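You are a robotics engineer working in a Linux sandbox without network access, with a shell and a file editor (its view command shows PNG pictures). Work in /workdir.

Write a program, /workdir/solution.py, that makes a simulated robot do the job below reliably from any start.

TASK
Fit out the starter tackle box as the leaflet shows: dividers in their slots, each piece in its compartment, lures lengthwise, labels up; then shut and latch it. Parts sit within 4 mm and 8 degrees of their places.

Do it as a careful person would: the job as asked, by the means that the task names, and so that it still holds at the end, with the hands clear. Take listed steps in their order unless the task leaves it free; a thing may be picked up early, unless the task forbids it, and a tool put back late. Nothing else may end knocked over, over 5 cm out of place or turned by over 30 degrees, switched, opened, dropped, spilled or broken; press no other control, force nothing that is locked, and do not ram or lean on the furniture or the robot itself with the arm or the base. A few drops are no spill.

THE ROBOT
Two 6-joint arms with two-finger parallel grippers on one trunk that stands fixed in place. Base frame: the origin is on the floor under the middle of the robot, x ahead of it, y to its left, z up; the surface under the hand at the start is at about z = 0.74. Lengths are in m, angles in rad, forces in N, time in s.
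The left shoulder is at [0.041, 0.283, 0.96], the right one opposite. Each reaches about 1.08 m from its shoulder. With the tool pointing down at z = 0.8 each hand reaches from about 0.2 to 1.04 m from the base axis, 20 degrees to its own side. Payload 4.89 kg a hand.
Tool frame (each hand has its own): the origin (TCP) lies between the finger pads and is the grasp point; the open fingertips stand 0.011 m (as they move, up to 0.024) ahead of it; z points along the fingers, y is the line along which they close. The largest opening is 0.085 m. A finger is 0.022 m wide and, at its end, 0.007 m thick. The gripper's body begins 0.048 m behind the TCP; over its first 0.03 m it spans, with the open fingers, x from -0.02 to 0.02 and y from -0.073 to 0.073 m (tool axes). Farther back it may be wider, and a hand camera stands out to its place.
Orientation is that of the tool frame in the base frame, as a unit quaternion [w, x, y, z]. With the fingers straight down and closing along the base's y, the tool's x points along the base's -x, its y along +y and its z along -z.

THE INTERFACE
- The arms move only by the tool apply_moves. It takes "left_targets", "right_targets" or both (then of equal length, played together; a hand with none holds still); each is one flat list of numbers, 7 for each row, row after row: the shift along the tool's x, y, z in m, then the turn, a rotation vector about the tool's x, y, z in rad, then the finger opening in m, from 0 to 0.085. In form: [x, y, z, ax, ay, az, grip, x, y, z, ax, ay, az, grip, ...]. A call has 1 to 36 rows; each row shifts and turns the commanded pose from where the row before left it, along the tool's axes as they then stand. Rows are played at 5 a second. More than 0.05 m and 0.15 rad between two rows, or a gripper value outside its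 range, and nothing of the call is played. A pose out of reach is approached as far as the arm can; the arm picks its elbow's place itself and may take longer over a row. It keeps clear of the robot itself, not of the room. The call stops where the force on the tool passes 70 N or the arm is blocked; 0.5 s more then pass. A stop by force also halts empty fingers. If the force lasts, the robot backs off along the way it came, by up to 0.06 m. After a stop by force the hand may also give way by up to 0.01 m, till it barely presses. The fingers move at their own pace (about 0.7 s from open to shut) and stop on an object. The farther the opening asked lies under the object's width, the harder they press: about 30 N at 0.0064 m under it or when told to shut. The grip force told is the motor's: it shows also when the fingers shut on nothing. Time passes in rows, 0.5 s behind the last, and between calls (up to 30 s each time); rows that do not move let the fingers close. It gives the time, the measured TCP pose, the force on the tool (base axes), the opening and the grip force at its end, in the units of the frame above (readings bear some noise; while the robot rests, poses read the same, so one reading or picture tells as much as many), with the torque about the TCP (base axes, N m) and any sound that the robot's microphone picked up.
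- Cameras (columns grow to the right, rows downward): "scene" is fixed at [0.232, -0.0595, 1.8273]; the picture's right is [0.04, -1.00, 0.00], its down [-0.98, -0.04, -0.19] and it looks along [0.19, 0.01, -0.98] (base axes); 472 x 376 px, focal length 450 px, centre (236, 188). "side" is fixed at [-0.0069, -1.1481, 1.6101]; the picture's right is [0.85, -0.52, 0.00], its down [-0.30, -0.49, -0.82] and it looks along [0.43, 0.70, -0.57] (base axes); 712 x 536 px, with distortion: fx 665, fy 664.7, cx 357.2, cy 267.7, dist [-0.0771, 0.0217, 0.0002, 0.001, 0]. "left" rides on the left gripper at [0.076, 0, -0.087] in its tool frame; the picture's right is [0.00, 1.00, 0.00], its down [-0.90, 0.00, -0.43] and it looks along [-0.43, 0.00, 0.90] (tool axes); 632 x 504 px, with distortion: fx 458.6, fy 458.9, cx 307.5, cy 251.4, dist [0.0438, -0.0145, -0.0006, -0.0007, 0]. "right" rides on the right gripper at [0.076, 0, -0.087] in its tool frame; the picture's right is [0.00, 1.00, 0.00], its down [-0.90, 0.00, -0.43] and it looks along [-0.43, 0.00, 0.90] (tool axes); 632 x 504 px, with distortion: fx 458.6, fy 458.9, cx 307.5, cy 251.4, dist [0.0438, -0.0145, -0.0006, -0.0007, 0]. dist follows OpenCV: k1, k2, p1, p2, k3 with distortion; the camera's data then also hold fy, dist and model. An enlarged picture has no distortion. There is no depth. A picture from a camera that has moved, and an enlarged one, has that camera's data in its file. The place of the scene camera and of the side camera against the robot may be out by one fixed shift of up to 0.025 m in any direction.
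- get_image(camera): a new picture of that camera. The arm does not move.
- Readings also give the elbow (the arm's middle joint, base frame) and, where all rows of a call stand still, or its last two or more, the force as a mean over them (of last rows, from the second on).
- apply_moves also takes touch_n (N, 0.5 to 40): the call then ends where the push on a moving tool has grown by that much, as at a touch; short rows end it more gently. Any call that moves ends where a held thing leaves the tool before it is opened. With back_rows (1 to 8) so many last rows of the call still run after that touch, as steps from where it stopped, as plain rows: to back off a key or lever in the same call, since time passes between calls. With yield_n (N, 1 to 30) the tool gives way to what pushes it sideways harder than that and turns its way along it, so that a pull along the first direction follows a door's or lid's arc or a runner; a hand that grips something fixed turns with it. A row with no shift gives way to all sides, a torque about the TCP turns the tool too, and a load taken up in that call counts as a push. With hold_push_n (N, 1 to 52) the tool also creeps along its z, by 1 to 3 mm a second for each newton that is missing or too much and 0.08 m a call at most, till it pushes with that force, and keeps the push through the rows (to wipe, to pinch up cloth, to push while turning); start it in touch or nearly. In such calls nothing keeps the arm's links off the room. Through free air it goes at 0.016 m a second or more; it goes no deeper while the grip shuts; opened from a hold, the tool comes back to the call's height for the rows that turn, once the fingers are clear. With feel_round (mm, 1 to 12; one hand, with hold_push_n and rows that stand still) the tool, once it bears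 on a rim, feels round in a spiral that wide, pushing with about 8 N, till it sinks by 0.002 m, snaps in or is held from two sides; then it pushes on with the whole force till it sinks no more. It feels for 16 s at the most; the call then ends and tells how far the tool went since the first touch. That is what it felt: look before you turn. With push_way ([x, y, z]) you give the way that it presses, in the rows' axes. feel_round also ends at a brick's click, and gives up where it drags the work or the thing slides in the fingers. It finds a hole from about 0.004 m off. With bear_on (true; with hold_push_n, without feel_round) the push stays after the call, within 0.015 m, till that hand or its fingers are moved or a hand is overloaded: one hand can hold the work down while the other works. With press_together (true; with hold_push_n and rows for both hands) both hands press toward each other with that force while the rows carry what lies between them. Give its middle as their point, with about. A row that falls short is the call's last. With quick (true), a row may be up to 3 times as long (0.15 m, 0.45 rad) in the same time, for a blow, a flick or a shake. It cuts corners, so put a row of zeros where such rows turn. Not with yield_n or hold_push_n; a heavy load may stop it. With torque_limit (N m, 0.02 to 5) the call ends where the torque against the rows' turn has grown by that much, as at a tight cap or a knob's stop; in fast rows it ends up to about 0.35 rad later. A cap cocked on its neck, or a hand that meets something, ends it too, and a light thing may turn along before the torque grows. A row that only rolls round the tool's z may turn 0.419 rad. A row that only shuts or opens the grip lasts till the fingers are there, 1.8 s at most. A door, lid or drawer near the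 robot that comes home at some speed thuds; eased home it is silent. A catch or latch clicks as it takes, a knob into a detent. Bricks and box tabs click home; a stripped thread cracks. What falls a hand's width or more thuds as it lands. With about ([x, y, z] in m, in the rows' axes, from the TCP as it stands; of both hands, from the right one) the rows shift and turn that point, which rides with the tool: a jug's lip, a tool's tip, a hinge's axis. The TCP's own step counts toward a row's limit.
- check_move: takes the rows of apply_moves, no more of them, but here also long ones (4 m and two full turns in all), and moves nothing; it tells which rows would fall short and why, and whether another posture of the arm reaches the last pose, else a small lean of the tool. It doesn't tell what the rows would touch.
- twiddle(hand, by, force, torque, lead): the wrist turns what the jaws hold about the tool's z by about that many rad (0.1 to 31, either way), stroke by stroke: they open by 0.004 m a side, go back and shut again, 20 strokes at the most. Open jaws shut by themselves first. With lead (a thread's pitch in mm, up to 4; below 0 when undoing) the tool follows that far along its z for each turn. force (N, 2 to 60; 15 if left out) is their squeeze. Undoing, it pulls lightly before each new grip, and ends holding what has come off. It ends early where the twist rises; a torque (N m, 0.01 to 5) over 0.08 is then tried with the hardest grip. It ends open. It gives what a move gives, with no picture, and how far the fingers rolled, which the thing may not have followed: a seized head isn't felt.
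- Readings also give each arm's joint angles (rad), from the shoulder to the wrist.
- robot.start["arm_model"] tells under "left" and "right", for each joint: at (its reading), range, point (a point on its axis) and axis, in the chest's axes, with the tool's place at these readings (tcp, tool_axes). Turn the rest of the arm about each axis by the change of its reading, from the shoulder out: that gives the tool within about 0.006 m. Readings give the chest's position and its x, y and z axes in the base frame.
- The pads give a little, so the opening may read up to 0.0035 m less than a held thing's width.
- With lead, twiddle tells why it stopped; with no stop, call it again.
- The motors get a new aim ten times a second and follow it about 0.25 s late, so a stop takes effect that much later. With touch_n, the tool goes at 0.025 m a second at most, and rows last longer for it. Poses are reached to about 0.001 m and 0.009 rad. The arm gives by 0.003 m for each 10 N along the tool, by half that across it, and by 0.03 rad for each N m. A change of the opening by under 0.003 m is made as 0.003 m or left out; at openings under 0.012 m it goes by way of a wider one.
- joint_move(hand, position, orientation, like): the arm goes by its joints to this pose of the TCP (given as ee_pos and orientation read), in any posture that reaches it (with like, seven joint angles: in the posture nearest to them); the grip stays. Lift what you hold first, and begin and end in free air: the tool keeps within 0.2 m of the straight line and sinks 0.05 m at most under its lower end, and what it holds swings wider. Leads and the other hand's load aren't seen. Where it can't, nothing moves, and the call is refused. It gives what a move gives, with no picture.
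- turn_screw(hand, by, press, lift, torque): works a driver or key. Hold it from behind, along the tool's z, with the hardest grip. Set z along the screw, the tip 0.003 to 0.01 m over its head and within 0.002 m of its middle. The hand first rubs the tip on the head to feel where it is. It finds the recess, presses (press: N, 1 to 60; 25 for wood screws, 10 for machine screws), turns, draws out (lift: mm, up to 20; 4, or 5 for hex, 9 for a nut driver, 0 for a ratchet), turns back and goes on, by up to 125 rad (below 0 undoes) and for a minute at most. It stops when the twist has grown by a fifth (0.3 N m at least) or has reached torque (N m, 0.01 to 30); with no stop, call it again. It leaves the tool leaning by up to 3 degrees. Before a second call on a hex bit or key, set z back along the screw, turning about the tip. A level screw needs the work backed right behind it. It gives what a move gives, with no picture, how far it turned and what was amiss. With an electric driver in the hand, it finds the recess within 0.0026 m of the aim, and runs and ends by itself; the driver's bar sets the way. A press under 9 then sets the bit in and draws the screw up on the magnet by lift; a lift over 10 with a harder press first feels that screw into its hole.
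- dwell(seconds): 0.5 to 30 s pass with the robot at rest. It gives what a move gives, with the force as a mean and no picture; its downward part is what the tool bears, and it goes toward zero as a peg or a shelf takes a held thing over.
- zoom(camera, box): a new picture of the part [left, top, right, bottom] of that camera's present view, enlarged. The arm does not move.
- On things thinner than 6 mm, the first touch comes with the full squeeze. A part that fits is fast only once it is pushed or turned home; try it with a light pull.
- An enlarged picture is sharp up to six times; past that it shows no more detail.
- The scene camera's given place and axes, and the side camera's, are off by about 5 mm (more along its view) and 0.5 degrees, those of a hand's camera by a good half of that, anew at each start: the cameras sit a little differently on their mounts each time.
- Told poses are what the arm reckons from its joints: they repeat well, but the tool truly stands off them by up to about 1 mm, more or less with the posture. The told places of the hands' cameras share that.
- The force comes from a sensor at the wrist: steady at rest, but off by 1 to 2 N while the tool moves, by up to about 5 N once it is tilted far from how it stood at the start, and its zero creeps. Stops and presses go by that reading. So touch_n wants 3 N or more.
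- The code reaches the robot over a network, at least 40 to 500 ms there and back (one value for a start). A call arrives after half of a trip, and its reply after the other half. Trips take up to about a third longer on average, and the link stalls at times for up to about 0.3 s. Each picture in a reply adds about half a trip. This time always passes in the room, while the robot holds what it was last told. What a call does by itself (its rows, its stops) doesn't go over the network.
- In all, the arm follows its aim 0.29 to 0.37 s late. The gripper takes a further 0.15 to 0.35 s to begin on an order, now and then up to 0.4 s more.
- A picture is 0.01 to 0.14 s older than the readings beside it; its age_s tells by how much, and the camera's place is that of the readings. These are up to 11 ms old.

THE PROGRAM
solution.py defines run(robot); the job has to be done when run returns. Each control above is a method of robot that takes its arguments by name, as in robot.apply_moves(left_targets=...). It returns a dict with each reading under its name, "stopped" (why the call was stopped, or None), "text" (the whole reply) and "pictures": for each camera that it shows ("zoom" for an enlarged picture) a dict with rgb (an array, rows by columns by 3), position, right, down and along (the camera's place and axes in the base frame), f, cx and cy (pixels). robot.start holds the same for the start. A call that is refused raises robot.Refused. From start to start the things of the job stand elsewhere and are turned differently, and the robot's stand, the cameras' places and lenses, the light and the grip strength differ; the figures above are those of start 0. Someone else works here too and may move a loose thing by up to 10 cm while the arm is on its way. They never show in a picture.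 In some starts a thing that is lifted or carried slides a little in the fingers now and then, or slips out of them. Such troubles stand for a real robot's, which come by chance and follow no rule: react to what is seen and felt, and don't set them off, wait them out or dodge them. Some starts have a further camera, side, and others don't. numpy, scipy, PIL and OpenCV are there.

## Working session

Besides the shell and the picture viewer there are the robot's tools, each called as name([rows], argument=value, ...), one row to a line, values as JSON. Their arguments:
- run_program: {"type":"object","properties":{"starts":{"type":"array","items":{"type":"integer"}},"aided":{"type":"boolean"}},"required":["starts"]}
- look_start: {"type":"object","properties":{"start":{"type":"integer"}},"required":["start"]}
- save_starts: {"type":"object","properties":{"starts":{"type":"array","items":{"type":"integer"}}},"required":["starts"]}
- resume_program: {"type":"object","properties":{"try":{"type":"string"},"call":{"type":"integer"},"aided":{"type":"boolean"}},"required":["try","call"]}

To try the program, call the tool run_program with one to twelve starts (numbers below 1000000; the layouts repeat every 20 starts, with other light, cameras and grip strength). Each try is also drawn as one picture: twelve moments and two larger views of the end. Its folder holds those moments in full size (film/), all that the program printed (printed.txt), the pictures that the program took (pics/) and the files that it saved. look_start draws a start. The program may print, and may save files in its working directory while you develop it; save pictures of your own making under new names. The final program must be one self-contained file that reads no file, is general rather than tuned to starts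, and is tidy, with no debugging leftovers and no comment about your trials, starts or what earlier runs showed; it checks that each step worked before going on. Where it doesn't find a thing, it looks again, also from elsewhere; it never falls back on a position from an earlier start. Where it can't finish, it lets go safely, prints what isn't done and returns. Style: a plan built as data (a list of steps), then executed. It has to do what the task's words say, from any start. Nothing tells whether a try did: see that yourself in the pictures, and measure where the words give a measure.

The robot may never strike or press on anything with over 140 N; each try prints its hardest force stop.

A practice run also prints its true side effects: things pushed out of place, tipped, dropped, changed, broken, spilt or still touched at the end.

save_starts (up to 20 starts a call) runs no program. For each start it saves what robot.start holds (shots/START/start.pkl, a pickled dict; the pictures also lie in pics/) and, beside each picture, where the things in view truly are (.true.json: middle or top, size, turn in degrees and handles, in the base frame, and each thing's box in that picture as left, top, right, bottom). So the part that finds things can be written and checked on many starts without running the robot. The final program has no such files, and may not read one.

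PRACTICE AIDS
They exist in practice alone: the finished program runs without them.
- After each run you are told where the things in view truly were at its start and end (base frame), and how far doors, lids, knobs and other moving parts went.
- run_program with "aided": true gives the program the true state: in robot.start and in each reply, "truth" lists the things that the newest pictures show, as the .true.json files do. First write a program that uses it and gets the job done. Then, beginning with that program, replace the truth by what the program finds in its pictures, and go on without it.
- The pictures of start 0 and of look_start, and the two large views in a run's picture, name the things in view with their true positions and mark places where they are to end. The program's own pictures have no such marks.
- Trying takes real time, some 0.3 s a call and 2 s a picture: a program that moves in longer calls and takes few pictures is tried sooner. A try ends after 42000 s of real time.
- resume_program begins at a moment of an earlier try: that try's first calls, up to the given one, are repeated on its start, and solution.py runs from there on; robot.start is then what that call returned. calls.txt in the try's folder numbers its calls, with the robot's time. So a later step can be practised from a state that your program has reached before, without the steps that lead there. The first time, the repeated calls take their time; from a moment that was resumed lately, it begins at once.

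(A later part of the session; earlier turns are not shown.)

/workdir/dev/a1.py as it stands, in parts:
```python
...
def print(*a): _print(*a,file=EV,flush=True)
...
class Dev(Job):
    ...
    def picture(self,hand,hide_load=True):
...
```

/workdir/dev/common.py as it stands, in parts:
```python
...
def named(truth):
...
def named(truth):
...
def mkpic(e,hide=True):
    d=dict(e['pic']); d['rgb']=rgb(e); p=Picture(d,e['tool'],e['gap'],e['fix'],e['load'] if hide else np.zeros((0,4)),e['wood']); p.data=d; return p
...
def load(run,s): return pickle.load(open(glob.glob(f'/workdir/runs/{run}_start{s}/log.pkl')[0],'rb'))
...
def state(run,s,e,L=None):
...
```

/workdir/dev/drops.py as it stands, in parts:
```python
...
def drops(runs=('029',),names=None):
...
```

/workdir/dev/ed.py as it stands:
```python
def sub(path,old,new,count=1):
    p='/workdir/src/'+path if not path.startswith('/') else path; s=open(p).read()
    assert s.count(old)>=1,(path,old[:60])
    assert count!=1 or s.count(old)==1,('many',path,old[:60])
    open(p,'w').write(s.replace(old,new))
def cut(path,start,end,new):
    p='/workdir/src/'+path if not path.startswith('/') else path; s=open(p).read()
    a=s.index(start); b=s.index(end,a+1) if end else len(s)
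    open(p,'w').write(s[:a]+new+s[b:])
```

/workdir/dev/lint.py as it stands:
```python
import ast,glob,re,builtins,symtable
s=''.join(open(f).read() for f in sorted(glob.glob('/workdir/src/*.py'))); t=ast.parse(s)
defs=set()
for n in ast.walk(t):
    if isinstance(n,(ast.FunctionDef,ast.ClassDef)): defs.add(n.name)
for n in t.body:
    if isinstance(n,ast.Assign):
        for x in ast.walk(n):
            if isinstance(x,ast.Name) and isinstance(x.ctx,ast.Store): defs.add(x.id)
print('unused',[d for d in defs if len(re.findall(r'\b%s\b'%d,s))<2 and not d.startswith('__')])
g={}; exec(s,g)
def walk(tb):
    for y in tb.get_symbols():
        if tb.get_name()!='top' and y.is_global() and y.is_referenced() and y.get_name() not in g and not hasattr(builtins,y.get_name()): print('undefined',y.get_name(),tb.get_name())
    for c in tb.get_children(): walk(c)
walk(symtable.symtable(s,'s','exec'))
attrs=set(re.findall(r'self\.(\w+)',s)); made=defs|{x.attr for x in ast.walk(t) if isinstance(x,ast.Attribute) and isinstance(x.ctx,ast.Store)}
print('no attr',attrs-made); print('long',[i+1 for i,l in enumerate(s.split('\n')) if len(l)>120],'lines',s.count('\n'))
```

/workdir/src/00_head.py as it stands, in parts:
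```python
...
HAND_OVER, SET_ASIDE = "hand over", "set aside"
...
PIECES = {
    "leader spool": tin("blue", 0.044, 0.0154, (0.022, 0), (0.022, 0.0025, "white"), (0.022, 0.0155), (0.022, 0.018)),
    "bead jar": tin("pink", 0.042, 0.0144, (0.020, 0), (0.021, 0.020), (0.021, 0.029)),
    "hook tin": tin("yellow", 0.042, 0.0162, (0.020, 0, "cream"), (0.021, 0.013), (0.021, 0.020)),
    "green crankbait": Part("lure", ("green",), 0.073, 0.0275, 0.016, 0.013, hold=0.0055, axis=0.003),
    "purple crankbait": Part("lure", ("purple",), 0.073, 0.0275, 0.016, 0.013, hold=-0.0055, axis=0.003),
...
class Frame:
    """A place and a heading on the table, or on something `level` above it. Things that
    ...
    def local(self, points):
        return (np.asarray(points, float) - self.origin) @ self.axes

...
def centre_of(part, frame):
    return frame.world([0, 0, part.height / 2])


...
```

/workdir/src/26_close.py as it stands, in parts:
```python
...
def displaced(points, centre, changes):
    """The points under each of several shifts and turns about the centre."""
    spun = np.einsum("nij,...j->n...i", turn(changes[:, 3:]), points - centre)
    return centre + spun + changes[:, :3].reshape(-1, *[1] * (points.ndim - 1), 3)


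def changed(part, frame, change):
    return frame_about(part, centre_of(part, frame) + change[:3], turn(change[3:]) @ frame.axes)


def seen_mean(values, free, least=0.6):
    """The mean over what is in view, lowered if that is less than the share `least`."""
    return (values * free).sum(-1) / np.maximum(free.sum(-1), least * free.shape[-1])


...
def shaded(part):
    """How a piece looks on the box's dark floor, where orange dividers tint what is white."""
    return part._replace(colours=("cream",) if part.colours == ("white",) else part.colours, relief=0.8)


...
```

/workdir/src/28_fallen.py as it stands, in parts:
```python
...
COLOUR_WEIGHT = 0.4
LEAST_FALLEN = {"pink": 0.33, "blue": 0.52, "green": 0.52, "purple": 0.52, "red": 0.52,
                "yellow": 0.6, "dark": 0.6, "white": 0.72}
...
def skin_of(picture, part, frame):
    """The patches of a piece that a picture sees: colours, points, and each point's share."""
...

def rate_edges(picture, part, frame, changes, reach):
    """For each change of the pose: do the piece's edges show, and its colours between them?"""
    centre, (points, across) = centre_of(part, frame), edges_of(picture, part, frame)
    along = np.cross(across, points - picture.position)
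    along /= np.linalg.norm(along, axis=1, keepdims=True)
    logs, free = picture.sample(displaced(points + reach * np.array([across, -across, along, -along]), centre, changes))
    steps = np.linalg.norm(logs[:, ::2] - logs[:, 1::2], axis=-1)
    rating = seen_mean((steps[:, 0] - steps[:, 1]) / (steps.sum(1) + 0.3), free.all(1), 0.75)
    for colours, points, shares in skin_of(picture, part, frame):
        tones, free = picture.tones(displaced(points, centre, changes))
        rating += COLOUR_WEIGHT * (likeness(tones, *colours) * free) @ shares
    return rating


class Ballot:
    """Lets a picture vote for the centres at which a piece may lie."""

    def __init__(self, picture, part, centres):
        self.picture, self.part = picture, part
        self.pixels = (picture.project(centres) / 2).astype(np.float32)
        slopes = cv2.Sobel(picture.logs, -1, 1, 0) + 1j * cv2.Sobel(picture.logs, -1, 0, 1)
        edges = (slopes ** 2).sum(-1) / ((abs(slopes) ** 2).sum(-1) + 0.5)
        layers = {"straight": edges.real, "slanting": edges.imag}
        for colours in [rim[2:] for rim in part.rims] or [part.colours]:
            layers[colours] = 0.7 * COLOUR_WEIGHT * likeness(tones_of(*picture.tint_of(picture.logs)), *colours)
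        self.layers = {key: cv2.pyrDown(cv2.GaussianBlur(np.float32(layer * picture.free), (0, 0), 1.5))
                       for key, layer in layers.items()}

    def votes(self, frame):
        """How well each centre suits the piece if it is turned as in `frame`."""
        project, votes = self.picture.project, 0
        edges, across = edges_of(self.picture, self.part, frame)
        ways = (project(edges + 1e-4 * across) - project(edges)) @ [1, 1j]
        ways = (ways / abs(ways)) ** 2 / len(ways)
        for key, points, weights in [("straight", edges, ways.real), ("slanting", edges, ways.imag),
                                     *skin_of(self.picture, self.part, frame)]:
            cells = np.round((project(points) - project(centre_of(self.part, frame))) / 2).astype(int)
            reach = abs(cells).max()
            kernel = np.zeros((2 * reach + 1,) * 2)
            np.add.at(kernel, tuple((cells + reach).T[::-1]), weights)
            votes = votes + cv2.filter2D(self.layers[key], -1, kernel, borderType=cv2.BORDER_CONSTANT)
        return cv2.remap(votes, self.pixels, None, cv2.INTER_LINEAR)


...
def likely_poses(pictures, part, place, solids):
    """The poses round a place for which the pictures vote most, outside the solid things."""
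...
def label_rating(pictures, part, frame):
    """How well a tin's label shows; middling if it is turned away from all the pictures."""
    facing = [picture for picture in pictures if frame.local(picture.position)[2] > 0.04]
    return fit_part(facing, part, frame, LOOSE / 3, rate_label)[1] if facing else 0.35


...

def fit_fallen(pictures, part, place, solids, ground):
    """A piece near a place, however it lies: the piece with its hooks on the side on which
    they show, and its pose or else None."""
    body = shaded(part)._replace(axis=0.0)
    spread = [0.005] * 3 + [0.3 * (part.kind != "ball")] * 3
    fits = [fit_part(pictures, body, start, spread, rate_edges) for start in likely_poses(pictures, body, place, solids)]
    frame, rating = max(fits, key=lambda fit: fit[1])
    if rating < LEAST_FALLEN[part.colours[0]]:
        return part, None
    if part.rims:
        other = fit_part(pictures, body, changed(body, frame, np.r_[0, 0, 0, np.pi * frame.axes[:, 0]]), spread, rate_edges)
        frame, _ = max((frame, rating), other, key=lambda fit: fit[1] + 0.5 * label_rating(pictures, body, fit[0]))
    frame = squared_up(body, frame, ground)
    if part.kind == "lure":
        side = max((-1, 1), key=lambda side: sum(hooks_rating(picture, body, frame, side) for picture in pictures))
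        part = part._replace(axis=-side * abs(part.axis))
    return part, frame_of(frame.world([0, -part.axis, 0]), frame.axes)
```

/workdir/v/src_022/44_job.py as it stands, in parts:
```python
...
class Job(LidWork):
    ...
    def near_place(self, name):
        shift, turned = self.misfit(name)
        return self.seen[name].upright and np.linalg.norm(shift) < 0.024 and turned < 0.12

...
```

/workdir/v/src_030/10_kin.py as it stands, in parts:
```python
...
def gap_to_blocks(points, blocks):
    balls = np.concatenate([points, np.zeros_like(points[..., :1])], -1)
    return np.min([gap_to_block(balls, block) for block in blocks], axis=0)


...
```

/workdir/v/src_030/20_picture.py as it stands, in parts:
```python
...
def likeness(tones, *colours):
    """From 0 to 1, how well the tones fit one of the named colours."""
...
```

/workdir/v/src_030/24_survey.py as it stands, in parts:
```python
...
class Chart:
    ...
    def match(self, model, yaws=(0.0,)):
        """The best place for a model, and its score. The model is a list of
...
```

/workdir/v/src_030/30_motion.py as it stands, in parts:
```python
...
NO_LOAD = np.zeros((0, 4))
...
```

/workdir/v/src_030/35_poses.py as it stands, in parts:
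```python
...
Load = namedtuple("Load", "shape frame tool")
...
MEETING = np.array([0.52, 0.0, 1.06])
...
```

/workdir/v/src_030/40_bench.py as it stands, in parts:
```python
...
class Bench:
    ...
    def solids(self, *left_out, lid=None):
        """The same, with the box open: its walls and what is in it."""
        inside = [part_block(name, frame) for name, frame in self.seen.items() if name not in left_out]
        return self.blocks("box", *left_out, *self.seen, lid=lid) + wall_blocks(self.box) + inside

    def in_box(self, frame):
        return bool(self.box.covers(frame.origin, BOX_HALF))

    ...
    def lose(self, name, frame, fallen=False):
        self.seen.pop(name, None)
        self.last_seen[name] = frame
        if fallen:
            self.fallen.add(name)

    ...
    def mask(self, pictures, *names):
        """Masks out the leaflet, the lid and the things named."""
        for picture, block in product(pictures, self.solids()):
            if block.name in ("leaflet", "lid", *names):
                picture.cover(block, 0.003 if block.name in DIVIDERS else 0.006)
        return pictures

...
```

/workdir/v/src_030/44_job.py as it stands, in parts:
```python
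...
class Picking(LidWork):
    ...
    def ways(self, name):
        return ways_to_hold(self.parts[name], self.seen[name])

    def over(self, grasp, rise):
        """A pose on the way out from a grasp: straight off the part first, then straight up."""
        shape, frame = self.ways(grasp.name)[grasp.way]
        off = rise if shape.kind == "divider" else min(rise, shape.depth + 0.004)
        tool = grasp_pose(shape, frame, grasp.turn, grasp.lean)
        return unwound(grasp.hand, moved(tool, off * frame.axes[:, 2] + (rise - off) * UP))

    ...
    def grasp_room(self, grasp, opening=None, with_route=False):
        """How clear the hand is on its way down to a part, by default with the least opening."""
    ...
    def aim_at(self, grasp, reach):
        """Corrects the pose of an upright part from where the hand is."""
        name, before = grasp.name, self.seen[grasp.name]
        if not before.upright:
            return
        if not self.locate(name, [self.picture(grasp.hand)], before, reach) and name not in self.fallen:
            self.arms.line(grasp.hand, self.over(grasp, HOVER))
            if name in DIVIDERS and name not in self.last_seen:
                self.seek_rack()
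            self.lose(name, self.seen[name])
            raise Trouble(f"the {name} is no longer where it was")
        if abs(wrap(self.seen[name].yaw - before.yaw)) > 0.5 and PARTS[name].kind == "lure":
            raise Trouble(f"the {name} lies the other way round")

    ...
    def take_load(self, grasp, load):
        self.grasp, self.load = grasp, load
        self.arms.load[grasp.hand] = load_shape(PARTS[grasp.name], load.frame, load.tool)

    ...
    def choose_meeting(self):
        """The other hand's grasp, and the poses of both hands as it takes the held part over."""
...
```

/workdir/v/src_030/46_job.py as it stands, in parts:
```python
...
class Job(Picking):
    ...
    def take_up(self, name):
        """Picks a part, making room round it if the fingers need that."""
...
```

```bash
cd /workdir; python3 - <<'EOF'
exec(open('/workdir/dev/ed.py').read())
sub('28_fallen.py','''def rate_edges(picture''','''def rate_skin(picture, part, frame, changes):
    """For each change of the pose, from 0 to 1: do the piece's colours show?"""
    rating = 0
    for colours, points, shares in skin_of(picture, part, frame):
        tones, free = picture.tones(displaced(points, centre_of(part, frame), changes))
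        rating = rating + (likeness(tones, *colours) * free) @ shares
    return rating


def rate_edges(picture''')
cut('28_fallen.py','    rating = seen_mean((steps','\n\nclass Ballot','''    rating = seen_mean((steps[:, 0] - steps[:, 1]) / (steps.sum(1) + 0.3), free.all(1), 0.75)
    return rating + COLOUR_WEIGHT * rate_skin(picture, part, frame, changes)
''')
EOF
cat > dev/t_fallen.py <<'EOF'
exec(open('/workdir/dev/drops.py').read())
rng=np.random.default_rng(1); runs=sys.argv[1].split(','); mode=sys.argv[2]; half=int(sys.argv[3]); ims=[]
cv2.setNumThreads(1)
_fp=fit_part
def fit_part(*a):
    r=_fp(*a)
    if a[-1] is rate_edges and len(RAT)<6: RAT.append((r[1],np.mean([rate_skin(p,a[1],r[0],np.zeros((1,6))) for p in a[0]]),1e3*(gap_to_blocks(centre_of(a[1],r[0])[None],S)-a[1].height/2)))
    return r
for k,(run,s,n,E,t,L) in enumerate(drops(runs)):
    if k%2!=half or (len(sys.argv)>4 and PIECES[n].kind not in sys.argv[4]): continue
    job=state(run,s,E[0],L); job.seen.pop(n,None); P=job.mask([mkpic(e) for e in E]); c=np.array(t['centre']); t0=time.time(); RAT=[]
    for p in P: p.hides=job.hidden
    S=job.solids("leaflet","lid","latch")
    place=Frame(*c[:2]+rng.uniform(-.04,.04,2),0)
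    if mode=='absent':
        n=[x for x in list(PIECES)[(k*4+1)%9:]+list(PIECES) if x!=n and np.linalg.norm(named(E[0]['truth']).get(x,{'centre':[9,9]})['centre'][:2]-place.xy)>.13][0]
    part,f=fit_fallen(P,PIECES[n],place,S,job.ground)
    print(s,n[:6],t['tilt'],np.array(max(RAT)),'-' if f is None else '%.0f'%np.linalg.norm((centre_of(part,f)-c)*1e3),flush=True,end=' | ')
print()
EOF
(python3 dev/t_fallen.py 029 there 0 > /tmp/o0 & python3 dev/t_fallen.py 029 there 1 > /tmp/o1; wait; cat /tmp/o0 /tmp/o1) 2>&1 | sed 's/  */ /g'
```

```text
211 leader 0 [0.83 0.76 0.75] 1 | 211 bead j 180 [ 0.41 0.23 -3.87] 1 | 211 popper 0 [1.11 1. 6.04] 2 | 211 purple 133 [ 0.61 0.75 -0.99] 3 | 212 split 180 [0.95 0.85 4.64] 1 | 212 hook t 0 [0.8 0.82 0.35] 0 | 212 purple 43 [ 0.88 0.95 10.24] 2 | 213 split 90 [ 0.5 0.19 -9.68] - | 213 hook t 180 [ 0.92 0.86 -0.92] 2 | 213 green 151 [0.75 0.8 1.59] 1 | 214 leader 90 [ 0.81 0.76 10.84] 1 | 214 bead j 90 [0.74 0.76 9.64] 1 | 214 popper 26 [ 1.07 0.93 15.44] 2 | 214 purple 180 [0.96 0.81 4.68] 2 | 
211 split 0 [ 0.72 0.7 -0.07] 0 | 211 hook t 180 [0.91 0.75 4.47] 1 | 211 green 29 [0.67 0.73 2.2 ] 1 | 212 leader 90 [ 0.79 0.78 15.93] 1 | 212 bead j 90 [0.46 0.43 5.33] 9 | 212 green 151 [0.83 0.91 0.68] 1 | 213 leader 0 [0.87 0.78 0.49] 1 | 213 bead j 0 [1.01 0.81 5.35] 1 | 213 popper 33 [ 1. 0.89 12.35] 2 | 213 purple 180 [1. 0.96 4.52] 1 | 214 split 90 [ 0.69 0.62 11.84] 0 | 214 hook t 180 [0.88 0.86 0.34] 1 | 214 green 180 [0.69 0.77 0.5 ] 2 | 
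```

```bash
cd /workdir; (python3 dev/t_fallen.py 029 absent 0 > /tmp/o0 & python3 dev/t_fallen.py 029 absent 1 > /tmp/o1; wait; cat /tmp/o0 /tmp/o1) 2>&1 | sed 's/  */ /g'
```

```text
211 bead j 0 [ 0.4 0. -8.48] 6 | 211 leader 180 [0.28 0. 7.45] - | 211 sinker 0 [ 0.7 0.59 -7.02] 81 | 211 leader 133 [ 0.15 0.04 23.67] - | 212 popper 180 [ 0.47 0.47 -0.2 ] - | 212 split 0 [0.5 0.06 0.37] - | 212 split 43 [0.49 0.93 9.01] - | 213 green 90 [0.3 0. 1.2] - | 213 green 180 [ 0.31 0. -0.96] - | 213 bead j 151 [0.18 0. 5.01] - | 214 bead j 90 [0.45 0. 1.07] 4 | 214 sinker 90 [0.35 0.62 1.3 ] - | 214 bobber 26 [ 0.28 0.36 -3.17] - | 214 bobber 180 [0.28 0.01 6.96] - | 
211 popper 0 [0.54 0.82 9.19] - | 211 purple 180 [0.29 0. 0.63] - | 211 purple 29 [0.39 0. 1.95] - | 212 hook t 90 [ 0.59 0.46 16.42] - | 212 hook t 90 [0.47 0.9 8.21] - | 212 leader 151 [ 0.47 0.38 14.97] - | 213 sinker 0 [0.43 0. 4.51] - | 213 bobber 0 [0.52 0.06 8.87] 22 | 213 bobber 33 [0.28 0.29 0.37] - | 213 split 180 [ 0.81 0.59 -1.51] 64 | 214 purple 90 [0.28 0. 2.96] - | 214 green 180 [ 0.25 0. 16.67] - | 214 hook t 180 [ 0.41 0.79 42.4 ] - | 
```

```bash
cd /workdir; python3 - <<'EOF'
exec(open('/workdir/dev/ed.py').read())
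s=open('/workdir/src/28_fallen.py').read()
print('rate_skin' in s, 'def is_plausible' in s)
if 'def is_plausible' not in s:
  cut('28_fallen.py','def fit_fallen','    frame = squared_up','''def is_plausible(pictures, part, frame, solids):
    """A piece shows some of its colours, and is not inside something else."""
    colours = np.mean([rate_skin(picture, part, frame, np.zeros((1, 6))) for picture in pictures])
    return colours > 0.2 and gap_to_blocks(centre_of(part, frame)[None], solids) > part.height / 2 - 0.005


def fit_fallen(pictures, part, place, solids, ground):
    """A piece near a place, however it lies: the piece with its hooks on the side on which
    they show, and its pose or else None."""
    def fit(start):
        return fit_part(pictures, body, start, [0.005] * 3 + [0.3 * (part.kind != "ball")] * 3, rate_edges)

    body = shaded(part)._replace(axis=0.0)
    fits = [found for found in map(fit, likely_poses(pictures, body, place, solids))
            if is_plausible(pictures, body, found[0], solids)]
    frame, rating = max(fits, key=lambda found: found[1], default=(None, 0))
    if rating < LEAST_FALLEN[part.colours[0]]:
        return part, None
    if part.rims:
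        fits = (frame, rating), fit(changed(body, frame, np.r_[0, 0, 0, np.pi * frame.axes[:, 0]]))
        frame, _ = max(fits, key=lambda found: found[1] + 0.5 * label_rating(pictures, body, found[0]))
''')
  sub('44_job.py','''        """Corrects the pose of an upright part from where the hand is."""
        name, before = grasp.name, self.seen[grasp.name]
        if not before.upright:
            return
''','''        """Corrects the pose of an upright part from where the hand is, unless the box's walls
        are in the way."""
        name, before = grasp.name, self.seen[grasp.name]
        if not before.upright or self.in_box(before):
            return
''')
EOF
python3 dev/lint.py
cat > dev/t_smoke.py <<'EOF'
exec(open('/workdir/dev/drops.py').read())
cv2.setNumThreads(1); half=int(sys.argv[1])
for k,(run,s,n,E,t,L) in enumerate(drops(['029'])):
    if k%2!=half: continue
    job=state(run,s,E[0],L); job.seen.pop(n,None); P=job.mask([mkpic(e) for e in E]); c=np.array(t['centre']); job.fallen.add(n)
    for p in P: p.hides=job.hidden
    job.parts[n],f=fit_fallen(P,PIECES[n],Frame(*c[:2],0),job.solids("leaflet","lid","latch"),job.ground)
    if f is None: print(s,n,'not found'); continue
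    job.seen[n]=f; t0=time.time(); msg=[]
    job.drag=lambda name,shift,tb: msg.append('drag %s %.0f'%(np.round(shift[:2]@job.box.axes[:2,:2]*1e3),np.degrees(tb)))
    def pick(g):
        sh=job.ways(n)[g.way][0]; msg.append('%s %s way %d lean %s lid %.0f room %.1f'%(g.hand,sh.kind,g.way,g.lean,np.degrees(g.lid),job.grasp_room(g)*1e3))
        job.take_load(g,Load(sh,f,job.over(g,0))); job.arms.load[g.hand]=NO_LOAD
        if sh.remedy==HAND_OVER: job.arms.reading={**job.arms.reading,g.hand+'_finger_gap':sh.width}; job.arms.grip[g.hand]=sh.width-.008; job.lose(n,f); msg.append('meeting' if job.choose_meeting() else 'NO MEETING')
    job.pick=pick
    try: msg.append('in place') if job.near_place(n) else job.take_up(n)
    except Trouble as e: msg.append(str(e)[-18:])
    print(s,n[:6],t['tilt'],np.round(job.box.local(c)*1e3),msg,'%.0fs'%(time.time()-t0),flush=True)
EOF
(timeout 560 python3 dev/t_smoke.py 0 > /tmp/o0 2>&1 & timeout 560 python3 dev/t_smoke.py 1 > /tmp/o1 2>&1; wait; cat /tmp/o0 /tmp/o1) | sed 's/  */ /g' | cut -c1-170
```

```text
True False
unused []
no attr set()
long [341, 747, 1336, 2002] lines 2487
211 leader 0 [-163. 94. 9.] ['left tin way 0 lean 0 lid 136 room 20.0'] 1s
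211 bead j 180 [ -51. -117. 14.] ['drag [-30. -53.] 0', ' to be drawn clear'] 10s
211 popper 0 [ 3. 53. 13.] ['in place'] 0s
211 purple 133 [282. 142. 10.] ['right lure way 0 lean 0 lid 136 room 16.1'] 0s
212 split 180 [82. 59. 14.] ['drag [4. 3.] 0', ' to be drawn clear'] 21s
212 hook t 0 [147. -69. 10.] ['left tin way 0 lean 0 lid 136 room 15.6'] 1s
212 purple 43 [-82. -52. 45.] ['right lure way 0 lean 0 lid 136 room 0.9'] 2s
213 split shot tin not found
213 hook t 180 [-89. -6. 43.] ['left tin way 0 lean 0 lid 136 room 10.1', 'meeting'] 3s
213 green 151 [ 235. -175. 8.] ['right lure way 0 lean 0 lid 136 room 20.0'] 0s
214 leader 90 [-87. 71. 26.] ['left wheel way 1 lean 0 lid 136 room 5.6', 'meeting'] 2s
214 bead j 90 [-84. -2. 25.] ['right wheel way 1 lean 0 lid 136 room 4.9', 'meeting'] 3s
214 popper 26 [ 15. -63. 24.] ['drag [-28. -1.] -30', ' to be drawn clear'] 9s
214 purple 180 [-68. -53. 12.] ['in place'] 0s
211 split 0 [-152. -82. 10.] ['left tin way 0 lean 0 lid 136 room 20.0'] 1s
211 hook t 180 [ 31. -60. 14.] ['drag [-12. -0.] 0', ' to be drawn clear'] 12s
211 green 29 [236. 58. 8.] ['right pinch way 3 lean 0 lid 136 room 10.0'] 3s
212 leader 90 [-83. 63. 26.] ['right wheel way 0 lean 0 lid 136 room 7.4', 'meeting'] 3s
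212 bead j 90 [-41. -61. 25.] ['drag [-41. -3.] 0', ' to be drawn clear'] 21s
212 green 151 [-238. 257. 8.] ['right lure way 0 lean 0.35 lid 136 room 13.7'] 0s
213 leader 0 [-149. -23. 9.] ['left tin way 0 lean 0 lid 136 room 20.0'] 1s
213 bead j 0 [-80. 2. 18.] ['in place'] 0s
213 popper 33 [ 90. -65. 29.] ['drag [6. 5.] -21', ' to be drawn clear'] 10s
213 purple 180 [-62. -57. 12.] ['in place'] 0s
214 split 90 [78. 62. 25.] ['left wheel way 0 lean 0 lid 136 room 5.5', 'meeting'] 2s
214 hook t 180 [-57. 212. 10.] ['left tin way 0 lean 0 lid 60 room 20.0', 'NO MEETING'] 4s
214 green 180 [130. -90. 8.] ['drag [45. -9.] 8', ' to be drawn clear'] 13s
```

```bash
cd /workdir; cp -r src v/src_031; cat src/*.py dev/a2.py > solution.py
```

```text
(no output)
```

run_program(starts=[230,231,232,233,234,235,236,237,238,239], aided=true)

```text
start 230: the program ran to its end; ended at 2708 s after 1225 calls; force stops 1, the hardest at 70 N; side effects: none; picture: runs/031_start230/film.png
truly, at the start (base frame, m): starter tackle box middle [0.54, 0.023, 0.76], turned -167.0 degrees; divider middle [0.63, 0.355, 0.762], turned -90.0 degrees; divider middle [0.63, 0.321, 0.762], turned -90.0 degrees; divider middle [0.63, 0.287, 0.762], turned -90.0 degrees; divider middle [0.63, 0.253, 0.762], turned -90.0 degrees; divider middle [0.63, 0.219, 0.762], turned -90.0 degrees; divider middle [0.63, 0.185, 0.762], turned -90.0 degrees; leader spool middle [0.795, 0.145, 0.749], turned -46.0 degrees; popper middle [0.55, -0.15, 0.749], turned 166.0 degrees; split shot tin middle [0.473, 0.236, 0.75], turned 141.0 degrees; bead jar middle [0.731, 0.425, 0.754], turned 80.0 degrees; bobber middle [0.507, -0.385, 0.756], turned 35.0 degrees; crankbait middle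 [0.57, -0.319, 0.748], turned -26.0 degrees; crankbait middle [0.731, -0.332, 0.748], turned -15.0 degrees; cannonball sinker middle [0.689, -0.127, 0.753], turned -4.0 degrees; hook tin middle [0.721, 0.343, 0.75], turned 103.0 degrees
truly, at the end (base frame, m): starter tackle box middle [0.649, 0.066, 0.76], turned 168.0 degrees; divider middle [0.691, -0.005, 0.761], turned 168.0 degrees; divider middle [0.582, 0.018, 0.761], turned 168.0 degrees; divider middle [0.712, 0.053, 0.761], turned 167.0 degrees; divider middle [0.631, 0.07, 0.761], turned 168.0 degrees; divider middle [0.679, 0.122, 0.761], turned 168.0 degrees; divider middle [0.703, 0.054, 0.761], turned -12.0 degrees; leader spool middle [0.72, -0.019, 0.753], turned -158.0 degrees; popper middle [0.639, -0.01, 0.753], turned 165.0 degrees; split shot tin middle [0.558, 0.017, 0.754], turned 20.0 degrees; bead jar middle [0.735, 0.042, 0.758], turned 44.0 degrees; bobber middle [0.649, 0.052, 0.759], turned -12.0 degrees; crankbait middle [0.578, 0.067, 0.752], turned 170.0 degrees; crankbait middle [0.728, 0.098, 0.752], turned 156.0 degrees; cannonball sinker middle [0.661, 0.111, 0.756], turned 110.0 degrees; hook tin middle [0.591, 0.135, 0.754], turned 58.0 degrees

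start 231: the program ran to its end; ended at 962 s after 479 calls; force stops 0; side effects: none; picture: runs/031_start231/film.png
truly, at the start (base frame, m): starter tackle box middle [0.67, -0.047, 0.76], turned -108.0 degrees; divider middle [0.732, 0.353, 0.762], turned -99.0 degrees; divider middle [0.726, 0.319, 0.762], turned -99.0 degrees; divider middle [0.721, 0.286, 0.762], turned -99.0 degrees; divider middle [0.715, 0.252, 0.762], turned -99.0 degrees; divider middle [0.71, 0.219, 0.762], turned -99.0 degrees; divider middle [0.704, 0.185, 0.762], turned -99.0 degrees; leader spool middle [0.95, 0.263, 0.749], turned 123.0 degrees; popper middle [0.543, -0.254, 0.749], turned -86.0 degrees; split shot tin middle [0.61, 0.319, 0.75], turned -12.0 degrees; bead jar middle [0.483, 0.129, 0.754], turned 79.0 degrees; bobber middle [0.66, -0.385, 0.756], turned 149.0 degrees; crankbait middle [0.555, -0.403, 0.748], turned -92.0 degrees; crankbait middle [0.858, -0.283, 0.748], turned 105.0 degrees; cannonball sinker middle [0.682, -0.258, 0.753], turned 165.0 degrees; hook tin middle [0.564, 0.408, 0.75], turned -51.0 degrees
truly, at the end (base frame, m): starter tackle box middle [0.679, -0.044, 0.76], turned -107.0 degrees; divider middle [0.754, -0.009, 0.761], turned -108.0 degrees; divider middle [0.721, -0.115, 0.761], turned -107.0 degrees; divider middle [0.573, 0.184, 0.758], turned -90.0 degrees; divider middle [0.673, -0.061, 0.761], turned -107.0 degrees; divider middle [0.627, -0.009, 0.761], turned -107.0 degrees; divider middle [0.605, -0.078, 0.761], turned -107.0 degrees; leader spool middle [0.95, 0.263, 0.749], turned 123.0 degrees; popper middle [0.543, -0.254, 0.749], turned -86.0 degrees; split shot tin middle [0.61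, 0.319, 0.75], turned -12.0 degrees; bead jar middle [0.483, 0.129, 0.754], turned 79.0 degrees; bobber middle [0.66, -0.385, 0.756], turned 149.0 degrees; crankbait middle [0.555, -0.403, 0.748], turned -92.0 degrees; crankbait middle [0.858, -0.283, 0.748], turned 105.0 degrees; cannonball sinker middle [0.682, -0.258, 0.753], turned 165.0 degrees; hook tin middle [0.564, 0.408, 0.75], turned -51.0 degrees

start 232: the program ran to its end; ended at 1187 s after 561 calls; force stops 0; side effects: none; picture: runs/031_start232/film.png
truly, at the start (base frame, m): starter tackle box middle [0.549, -0.091, 0.76], turned 79.0 degrees; divider middle [0.515, 0.27, 0.762], turned -95.0 degrees; divider middle [0.512, 0.237, 0.762], turned -95.0 degrees; divider middle [0.509, 0.203, 0.762], turned -95.0 degrees; divider middle [0.505, 0.169, 0.762], turned -95.0 degrees; divider middle [0.502, 0.135, 0.762], turned -95.0 degrees; divider middle [0.499, 0.101, 0.762], turned -95.0 degrees; leader spool middle [0.344, 0.258, 0.749], turned 172.0 degrees; popper middle [0.31, -0.475, 0.749], turned -141.0 degrees; split shot tin middle [0.521, 0.388, 0.75], turned 22.0 degrees; bead jar middle [0.716, 0.258, 0.754], turned 123.0 degrees; bobber middle [0.414, -0.288, 0.756], turned 162.0 degrees; crankbait middle [0.34, -0.32, 0.748], turned 138.0 degrees; crankbait middle [0.458, -0.417, 0.748], turned 105.0 degrees; cannonball sinker middle [0.348, -0.171, 0.753], turned 95.0 degrees; hook tin middle [0.644, 0.12, 0.75], turned -35.0 degrees
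truly, at the end (base frame, m): starter tackle box middle [0.55, -0.096, 0.76], turned 80.0 degrees; divider middle [0.48, -0.139, 0.761], turned -100.0 degrees; divider middle [0.499, -0.031, 0.761], turned -100.0 degrees; divider middle [0.54, -0.15, 0.761], turned -100.0 degrees; divider middle [0.553, -0.078, 0.761], turned -100.0 degrees; divider middle [0.607, -0.125, 0.761], turned -100.0 degrees; divider middle [0.62, -0.053, 0.761], turned -100.0 degrees; leader spool middle [0.475, -0.165, 0.753], turned 158.0 degrees; popper middle [0.488, -0.088, 0.753], turned 79.0 degrees; split shot tin middle [0.506, -0.002, 0.754], turned 12.0 degrees; bead jar middle [0.536, -0.176, 0.758], turned 114.0 degrees; bobber middle [0.545, -0.114, 0.76], turned 151.0 degrees; crankbait middle [0.56, -0.032, 0.752], turned 80.0 degrees; crankbait middle [0.597, -0.169, 0.752], turned 79.0 degrees; cannonball sinker middle [0.612, -0.088, 0.757], turned 86.0 degrees; hook tin middle [0.622, -0.024, 0.754], turned -33.0 degrees

start 233: the program ran to its end; ended at 1916 s after 1505 calls; force stops 0; side effects: none; picture: runs/031_start233/film.png
truly, at the start (base frame, m): starter tackle box middle [0.711, -0.04, 0.76], turned -49.0 degrees; divider middle [0.677, 0.311, 0.762], turned -109.0 degrees; divider middle [0.665, 0.278, 0.762], turned -109.0 degrees; divider middle [0.654, 0.246, 0.762], turned -109.0 degrees; divider middle [0.643, 0.214, 0.762], turned -109.0 degrees; divider middle [0.632, 0.182, 0.762], turned -109.0 degrees; divider middle [0.621, 0.15, 0.762], turned -109.0 degrees; leader spool middle [0.408, 0.057, 0.749], turned 34.0 degrees; popper middle [0.566, -0.457, 0.749], turned 168.0 degrees; split shot tin middle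 [0.526, 0.405, 0.75], turned -119.0 degrees; bead jar middle [0.696, 0.427, 0.754], turned -69.0 degrees; bobber middle [0.53, -0.235, 0.756], turned 18.0 degrees; crankbait middle [0.715, -0.447, 0.748], turned 166.0 degrees; crankbait middle [0.542, -0.373, 0.748], turned -131.0 degrees; cannonball sinker middle [0.758, -0.219, 0.753], turned -101.0 degrees; hook tin middle [0.505, 0.312, 0.75], turned -2.0 degrees
truly, at the end (base frame, m): starter tackle box middle [0.646, -0.066, 0.76], turned -25.0 degrees; divider middle [0.622, 0.013, 0.761], turned -25.0 degrees; divider middle [0.722, -0.034, 0.761], turned -25.0 degrees; divider middle [0.597, -0.043, 0.761], turned -25.0 degrees; divider middle [0.662, -0.073, 0.761], turned -25.0 degrees; divider middle [0.604, -0.113, 0.761], turned -25.0 degrees; divider middle [0.471, -0.002, 0.758], turned 90.0 degrees; leader spool middle [0.595, 0.031, 0.753], turned 98.0 degrees; popper middle [0.668, 0.001, 0.753], turned -29.0 degrees; split shot tin middle [0.747, -0.037, 0.754], turned -61.0 degrees; bead jar middle [0.565, -0.033, 0.758], turned -44.0 degrees; bobber middle [0.623, -0.056, 0.759], turned 99.0 degrees; crankbait middle [0.702, -0.105, 0.752], turned -24.0 degrees; crankbait middle [0.552, -0.098, 0.752], turned -29.0 degrees; cannonball sinker middle [0.62, -0.126, 0.757], turned -62.0 degrees; hook tin middle [0.684, -0.155, 0.754], turned 15.0 degrees

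start 234: the program ran to its end; ended at 1269 s after 585 calls; force stops 0; side effects: none; picture: runs/031_start234/film.png
truly, at the start (base frame, m): starter tackle box middle [0.554, -0.03, 0.76], turned -13.0 degrees; divider middle [0.611, 0.336, 0.762], turned -75.0 degrees; divider middle [0.62, 0.304, 0.762], turned -75.0 degrees; divider middle [0.629, 0.271, 0.762], turned -75.0 degrees; divider middle [0.638, 0.238, 0.762], turned -75.0 degrees; divider middle [0.646, 0.205, 0.762], turned -75.0 degrees; divider middle [0.655, 0.172, 0.762], turned -75.0 degrees; leader spool middle [0.44, 0.144, 0.749], turned 33.0 degrees; popper middle [0.485, -0.296, 0.749], turned 61.0 degrees; split shot tin middle [0.537, 0.477, 0.75], turned 57.0 degrees; bead jar middle [0.428, 0.351, 0.754], turned 40.0 degrees; bobber middle [0.555, -0.31, 0.756], turned -76.0 degrees; crankbait middle [0.749, -0.253, 0.748], turned -81.0 degrees; crankbait middle [0.457, -0.444, 0.748], turned -141.0 degrees; cannonball sinker middle [0.398, -0.208, 0.753], turned -40.0 degrees; hook tin middle [0.513, 0.292, 0.75], turned 41.0 degrees
truly, at the end (base frame, m): starter tackle box middle [0.553, -0.043, 0.76], turned -12.0 degrees; divider middle [0.512, 0.028, 0.761], turned -12.0 degrees; divider middle [0.62, 0.005, 0.761], turned 168.0 degrees; divider middle [0.5, -0.032, 0.761], turned -12.0 degrees; divider middle [0.57, -0.047, 0.761], turned -12.0 degrees; divider middle [0.523, -0.099, 0.761], turned -12.0 degrees; divider middle [0.595, -0.114, 0.761], turned -12.0 degrees; leader spool middle [0.485, 0.033, 0.753], turned -31.0 degrees; popper middle [0.568, 0.015, 0.753], turned -11.0 degrees; split shot tin middle [0.652, 0.001, 0.754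], turned 139.0 degrees; bead jar middle [0.473, -0.027, 0.758], turned 26.0 degrees; bobber middle [0.536, -0.04, 0.76], turned 2.0 degrees; crankbait middle [0.608, -0.056, 0.752], turned -16.0 degrees; crankbait middle [0.476, -0.089, 0.752], turned -11.0 degrees; cannonball sinker middle [0.566, -0.097, 0.757], turned 25.0 degrees; hook tin middle [0.62, -0.117, 0.754], turned 37.0 degrees

start 235: the program ran to its end; ended at 1235 s after 614 calls; force stops 0; side effects: none; picture: runs/031_start235/film.png
truly, at the start (base frame, m): starter tackle box middle [0.741, -0.045, 0.76], turned 2.0 degrees; divider middle [0.65, 0.272, 0.762], turned -87.0 degrees; divider middle [0.652, 0.238, 0.762], turned -87.0 degrees; divider middle [0.653, 0.204, 0.762], turned -87.0 degrees; divider middle [0.655, 0.17, 0.762], turned -87.0 degrees; divider middle [0.657, 0.136, 0.762], turned -87.0 degrees; divider middle [0.658, 0.102, 0.762], turned -87.0 degrees; leader spool middle [0.48, 0.226, 0.749], turned -76.0 degrees; popper middle [0.594, -0.483, 0.749], turned 120.0 degrees; split shot tin middle [0.911, 0.077, 0.75], turned 31.0 degrees; bead jar middle [0.458, 0.313, 0.754], turned -103.0 degrees; bobber middle [0.649, -0.232, 0.756], turned -49.0 degrees; crankbait middle [0.572, -0.14, 0.748], turned -125.0 degrees; crankbait middle [0.47, -0.288, 0.748], turned -62.0 degrees; cannonball sinker middle [0.49, -0.217, 0.753], turned 14.0 degrees; hook tin middle [0.804, 0.208, 0.75], turned -113.0 degrees
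truly, at the end (base frame, m): starter tackle box middle [0.748, -0.062, 0.76], turned 3.0 degrees; divider middle [0.69, -0.004, 0.761], turned 3.0 degrees; divider middle [0.8, 0.002, 0.761], turned 3.0 degrees; divider middle [0.693, -0.065, 0.761], turned -177.0 degrees; divider middle [0.766, -0.061, 0.761], turned -177.0 degrees; divider middle [0.733, -0.124, 0.761], turned -177.0 degrees; divider middle [0.806, -0.121, 0.761], turned 3.0 degrees; leader spool middle [0.663, -0.008, 0.753], turned 12.0 degrees; popper middle [0.745, -0.002, 0.753], turned 3.0 degrees; split shot tin middle [0.826, 0.002, 0.754], turned 67.0 degrees; bead jar middle [0.666, -0.066, 0.758], turned -99.0 degrees; bobber middle [0.728, -0.062, 0.76], turned -107.0 degrees; crankbait middle [0.812, -0.059, 0.752], turned 3.0 degrees; crankbait middle [0.687, -0.125, 0.752], turned 1.0 degrees; cannonball sinker middle [0.767, -0.124, 0.757], turned -74.0 degrees; hook tin middle [0.834, -0.12, 0.754], turned -141.0 degrees

start 236: the program ran to its end; ended at 1596 s after 927 calls; force stops 0; side effects: none; picture: runs/031_start236/film.png
truly, at the start (base frame, m): starter tackle box middle [0.557, -0.078, 0.76], turned 35.0 degrees; divider middle [0.581, 0.28, 0.762], turned -88.0 degrees; divider middle [0.582, 0.246, 0.762], turned -88.0 degrees; divider middle [0.583, 0.212, 0.762], turned -88.0 degrees; divider middle [0.584, 0.178, 0.762], turned -88.0 degrees; divider middle [0.585, 0.144, 0.762], turned -88.0 degrees; divider middle [0.586, 0.11, 0.762], turned -88.0 degrees; leader spool middle [0.411, 0.185, 0.749], turned -48.0 degrees; popper middle [0.663, -0.389, 0.749], turned 103.0 degrees; split shot tin middle [0.424, 0.277, 0.75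], turned 1.0 degrees; bead jar middle [0.348, 0.351, 0.754], turned 150.0 degrees; bobber middle [0.439, -0.287, 0.756], turned 16.0 degrees; crankbait middle [0.355, -0.224, 0.748], turned -133.0 degrees; crankbait middle [0.479, -0.385, 0.748], turned -65.0 degrees; cannonball sinker middle [0.33, -0.155, 0.753], turned -155.0 degrees; hook tin middle [0.73, 0.235, 0.75], turned 39.0 degrees
truly, at the end (base frame, m): starter tackle box middle [0.571, -0.052, 0.76], turned 43.0 degrees; divider middle [0.489, -0.044, 0.761], turned -137.0 degrees; divider middle [0.571, 0.03, 0.761], turned -137.0 degrees; divider middle [0.53, -0.089, 0.761], turned -137.0 degrees; divider middle [0.583, -0.038, 0.776], turned -137.0 degrees; divider middle [0.599, -0.109, 0.761], turned 43.0 degrees; divider middle [0.653, -0.06, 0.761], turned 43.0 degrees; leader spool middle [0.465, -0.065, 0.753], turned 172.0 degrees; popper middle [0.526, -0.011, 0.753], turned 41.0 degrees; split shot tin middle [0.591, 0.044, 0.754], turned 130.0 degrees; bead jar middle [0.507, -0.11, 0.758], turned 155.0 degrees; bobber middle [0.695, 0.031, 0.755], turned 5.0 degrees; crankbait middle [0.614, -0.014, 0.752], turned 41.0 degrees; crankbait middle [0.558, -0.145, 0.752], turned 40.0 degrees; cannonball sinker middle [0.364, 0.18, 0.753], turned -144.0 degrees; hook tin middle [0.67, -0.046, 0.754], turned 44.0 degrees

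start 237: the program ran to its end; ended at 991 s after 558 calls; force stops 0; side effects: none; picture: runs/031_start237/film.png
truly, at the start (base frame, m): starter tackle box middle [0.539, 0.009, 0.76], turned 147.0 degrees; divider middle [0.578, 0.352, 0.762], turned -89.0 degrees; divider middle [0.578, 0.318, 0.762], turned -89.0 degrees; divider middle [0.579, 0.284, 0.762], turned -89.0 degrees; divider middle [0.579, 0.25, 0.762], turned -89.0 degrees; divider middle [0.579, 0.216, 0.762], turned -89.0 degrees; divider middle [0.58, 0.182, 0.762], turned -89.0 degrees; leader spool middle [0.438, 0.235, 0.749], turned 162.0 degrees; popper middle [0.709, -0.339, 0.749], turned 110.0 degrees; split shot tin middle [0.672, 0.316, 0.75], turned 0.0 degrees; bead jar middle [0.664, 0.449, 0.754], turned -25.0 degrees; bobber middle [0.439, -0.228, 0.756], turned 162.0 degrees; crankbait middle [0.508, -0.245, 0.748], turned -118.0 degrees; crankbait middle [0.369, -0.388, 0.748], turned 152.0 degrees; cannonball sinker middle [0.539, -0.352, 0.753], turned -143.0 degrees; hook tin middle [0.341, 0.108, 0.75], turned -31.0 degrees
truly, at the end (base frame, m): starter tackle box middle [0.546, 0.015, 0.76], turned 148.0 degrees; divider middle [0.561, -0.065, 0.761], turned -32.0 degrees; divider middle [0.467, -0.008, 0.761], turned -31.0 degrees; divider middle [0.594, -0.013, 0.761], turned -32.0 degrees; divider middle [0.531, 0.025, 0.761], turned -32.0 degrees; divider middle [0.593, 0.058, 0.761], turned -32.0 degrees; divider middle [0.531, 0.096, 0.761], turned -32.0 degrees; leader spool middle [0.584, -0.081, 0.753], turned -138.0 degrees; popper middle [0.514, -0.037, 0.753], turned 148.0 degrees; split shot tin middle [0.443, 0.007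, 0.754], turned 56.0 degrees; bead jar middle [0.616, -0.028, 0.758], turned -30.0 degrees; bobber middle [0.561, 0.005, 0.76], turned -140.0 degrees; crankbait middle [0.491, 0.048, 0.752], turned 149.0 degrees; crankbait middle [0.631, 0.034, 0.752], turned 148.0 degrees; cannonball sinker middle [0.562, 0.074, 0.757], turned -85.0 degrees; hook tin middle [0.507, 0.11, 0.754], turned -37.0 degrees

start 238: the program ran to its end; ended at 1313 s after 699 calls; force stops 1, the hardest at 70 N; side effects: none; picture: runs/031_start238/film.png
truly, at the start (base frame, m): starter tackle box middle [0.554, -0.144, 0.76], turned -114.0 degrees; divider middle [0.554, 0.25, 0.762], turned -70.0 degrees; divider middle [0.565, 0.218, 0.762], turned -70.0 degrees; divider middle [0.576, 0.186, 0.762], turned -70.0 degrees; divider middle [0.588, 0.154, 0.762], turned -70.0 degrees; divider middle [0.599, 0.121, 0.762], turned -70.0 degrees; divider middle [0.61, 0.089, 0.762], turned -70.0 degrees; leader spool middle [0.41, 0.11, 0.749], turned -96.0 degrees; popper middle [0.562, -0.379, 0.749], turned 133.0 degrees; split shot tin middle [0.754, 0.023, 0.75], turned 97.0 degrees; bead jar middle [0.739, 0.198, 0.754], turned -71.0 degrees; bobber middle [0.516, -0.457, 0.756], turned -66.0 degrees; crankbait middle [0.561, -0.574, 0.748], turned -29.0 degrees; crankbait middle [0.44, -0.363, 0.748], turned -178.0 degrees; cannonball sinker middle [0.423, -0.496, 0.753], turned 124.0 degrees; hook tin middle [0.455, 0.251, 0.75], turned -18.0 degrees
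truly, at the end (base frame, m): starter tackle box middle [0.561, -0.138, 0.76], turned -114.0 degrees; divider middle [0.639, -0.113, 0.761], turned -114.0 degrees; divider middle [0.594, -0.213, 0.761], turned -114.0 degrees; divider middle [0.583, -0.087, 0.761], turned -114.0 degrees; divider middle [0.553, -0.154, 0.761], turned -114.0 degrees; divider middle [0.512, -0.096, 0.761], turned -114.0 degrees; divider middle [0.482, -0.163, 0.761], turned -114.0 degrees; leader spool middle [0.65, -0.088, 0.753], turned -125.0 degrees; popper middle [0.616, -0.162, 0.753], turned -115.0 degrees; split shot tin middle [0.582, -0.237, 0.754], turned 81.0 degrees; bead jar middle [0.595, -0.063, 0.758], turned -76.0 degrees; bobber middle [0.568, -0.121, 0.76], turned -91.0 degrees; crankbait middle [0.534, -0.197, 0.752], turned -115.0 degrees; crankbait middle [0.531, -0.055, 0.752], turned -115.0 degrees; cannonball sinker middle [0.497, -0.128, 0.757], turned 99.0 degrees; hook tin middle [0.47, -0.188, 0.754], turned -4.0 degrees

start 239: the program ran to its end; ended at 3359 s after 1772 calls; force stops 0; side effects: none; picture: runs/031_start239/film.png
truly, at the start (base frame, m): starter tackle box middle [0.677, -0.099, 0.76], turned -21.0 degrees; divider middle [0.658, 0.24, 0.762], turned -86.0 degrees; divider middle [0.66, 0.206, 0.762], turned -86.0 degrees; divider middle [0.663, 0.172, 0.762], turned -86.0 degrees; divider middle [0.665, 0.139, 0.762], turned -86.0 degrees; divider middle [0.668, 0.105, 0.762], turned -86.0 degrees; divider middle [0.671, 0.071, 0.762], turned -86.0 degrees; leader spool middle [0.469, -0.036, 0.749], turned -151.0 degrees; popper middle [0.431, -0.199, 0.749], turned 76.0 degrees; split shot tin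 middle [0.458, 0.154, 0.75], turned -27.0 degrees; bead jar middle [0.516, 0.292, 0.754], turned -58.0 degrees; bobber middle [0.677, -0.483, 0.756], turned -50.0 degrees; crankbait middle [0.462, -0.1, 0.748], turned -8.0 degrees; crankbait middle [0.544, -0.418, 0.748], turned 167.0 degrees; cannonball sinker middle [0.619, -0.366, 0.753], turned 8.0 degrees; hook tin middle [0.812, 0.271, 0.75], turned 164.0 degrees
truly, at the end (base frame, m): starter tackle box middle [0.665, -0.108, 0.76], turned -25.0 degrees; divider middle [0.641, -0.03, 0.761], turned -25.0 degrees; divider middle [0.741, -0.075, 0.761], turned -25.0 degrees; divider middle [0.615, -0.085, 0.761], turned -25.0 degrees; divider middle [0.682, -0.115, 0.761], turned -25.0 degrees; divider middle [0.624, -0.156, 0.761], turned -25.0 degrees; divider middle [0.69, -0.186, 0.761], turned -25.0 degrees; leader spool middle [0.616, -0.02, 0.753], turned -148.0 degrees; popper middle [0.545, 0.008, 0.749], turned 2.0 degrees; split shot tin middle [0.767, -0.087, 0.754], turned -144.0 degrees; bead jar middle [0.592, -0.077, 0.758], turned -49.0 degrees; bobber middle [0.46, -0.084, 0.756], turned -36.0 degrees; crankbait middle [0.491, -0.264, 0.748], turned 0.0 degrees; crankbait middle [0.49, 0.097, 0.748], turned -1.0 degrees; cannonball sinker middle [0.491, -0.172, 0.753], turned 0.0 degrees; hook tin middle [0.721, -0.199, 0.754], turned -93.0 degrees
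```

```bash
cd /workdir; cat > dev/evs.py <<'EOF'
import sys,re
# evs.py RUN START FROM_TIME NLINES : compact event lines
run,s,t0,n=sys.argv[1],sys.argv[2],float(sys.argv[3]),int(sys.argv[4]); t=0; out=[]
for l in open(f'/workdir/runs/{run}_start{s}/events.txt'):
    m=re.match(r'\s*(\d+) ',l)
    if m: t=int(m[1])
    if t<t0: continue
    l=re.sub(r'stopped in row \d+ \((\w)\w+ hand\): ',r'\1 ',l.strip()); l=re.sub(r'; the command.*','',l); l=re.sub(r'^stow [^:]*: ','!',l); l=re.sub(r'\s+',' ',l).replace('. ',' ').replace('[ ','[').replace(' ]',']')
    out.append(l[:120])
print(' | '.join(out[:n]))
EOF
for s in 230 231 232 233 234 235 236 237 238 239; do echo "== $s"; grep -v "^ \|^[0-9]" runs/031_start$s/events.txt | sed 's/stopped in row.*hand)//; s/; the comm.*//' | cut -c1-75 | awk '{c[$0]++; if(c[$0]==1)o[++n]=$0} END{for(i=1;i<=n;i++)printf "%s%s; ",substr(o[i],6),(c[o[i]]>1?" x"c[o[i]]:""); print ""}' | sed 's/\([a-z 0-9]*\): the \1/\1/g' | cut -c1-600; done
```

```text
== 230
popper lies the other way round; divider 6 does not stand in its slot; divider 6box does not look as it should; divider 6 does not go into its place x4; divider 6fingers missed the divider 6 x12; divider 3 does not stand in its slot x5; divider 3fingers missed the divider 3 x2; divider 3 has to be taken up anew; divider 3 does not go into its place x9; divider 2 does not stand in its slot x5; divider 3 had to be drawn clear; one: stow divider 6, stow divider 3, shut lid, latch; 
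== 231
divider 1 has slipped out; divider 3 has not come along x2; divider 3left hand cannot take the divider 3 to its place x16; one: stow divider 3, stow leader spool, stow split shot tin, stow bead; 
== 232
divider 6left hand did not get there: held thing left the ; divider 6 has slipped out; divider 6 has to be taken up anew; hook tin is no longer where it was; popperight hand cannot take the popper to its place; divider 4 does not stand in its slot; ox is fitted out, shut and latched.; 
== 233
split shot tin is no longer where it was; divider 6 does not stand in its slot; divider 6 does not go into its place; divider 6box does not look as it should x16; divider 4box does not look as it should x18; divider 3box does not look as it should x18; divider 2box does not look as it should x18; divider 1box does not look as it should x18; one: stow divider 6, stow divider 4, stow divider 3, stow divider 2, s; 
== 234
divider 4 does not stand in its slot; divider 4 does not go into its place x2; divider 1 does not stand in its slot; ox is fitted out, shut and latched.; 
== 235
divider 2 does not stand in its slot x2; divider 2 does not go into its place; ox is fitted out, shut and latched.; 
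== 236
divider 4 does not go into its place; divider 4box does not look as it should; bobber does not go into its place x18; sinker does not go into its place x18; one: stow bobber, stow sinker, stow purple crankbait, stow green crank; 
== 237
divider 4 does not stand in its slot; divider 2 does not stand in its slot; divider 1 does not stand in its slot; ox is fitted out, shut and latched.; 
== 238
divider 2 has not come along x2; divider 5 has not come along x2; divider 6 does not stand in its slot; divider 6 had to be drawn clear; divider 3 does not stand in its slot x17; divider 2 does not stand in its slot; divider 3 had to be drawn clear; one: stow divider 3, shut lid, latch; 
== 239
hook tin is no longer where it was; popper does not go into its place x18; green crankbait does not go into its place x18; purple crankbait does not go into its place x18; bobber does not go into its place x18; sinker does not go into its place x18; one: stow popper, stow green crankbait, stow purple crankbait, stow bo; 
```

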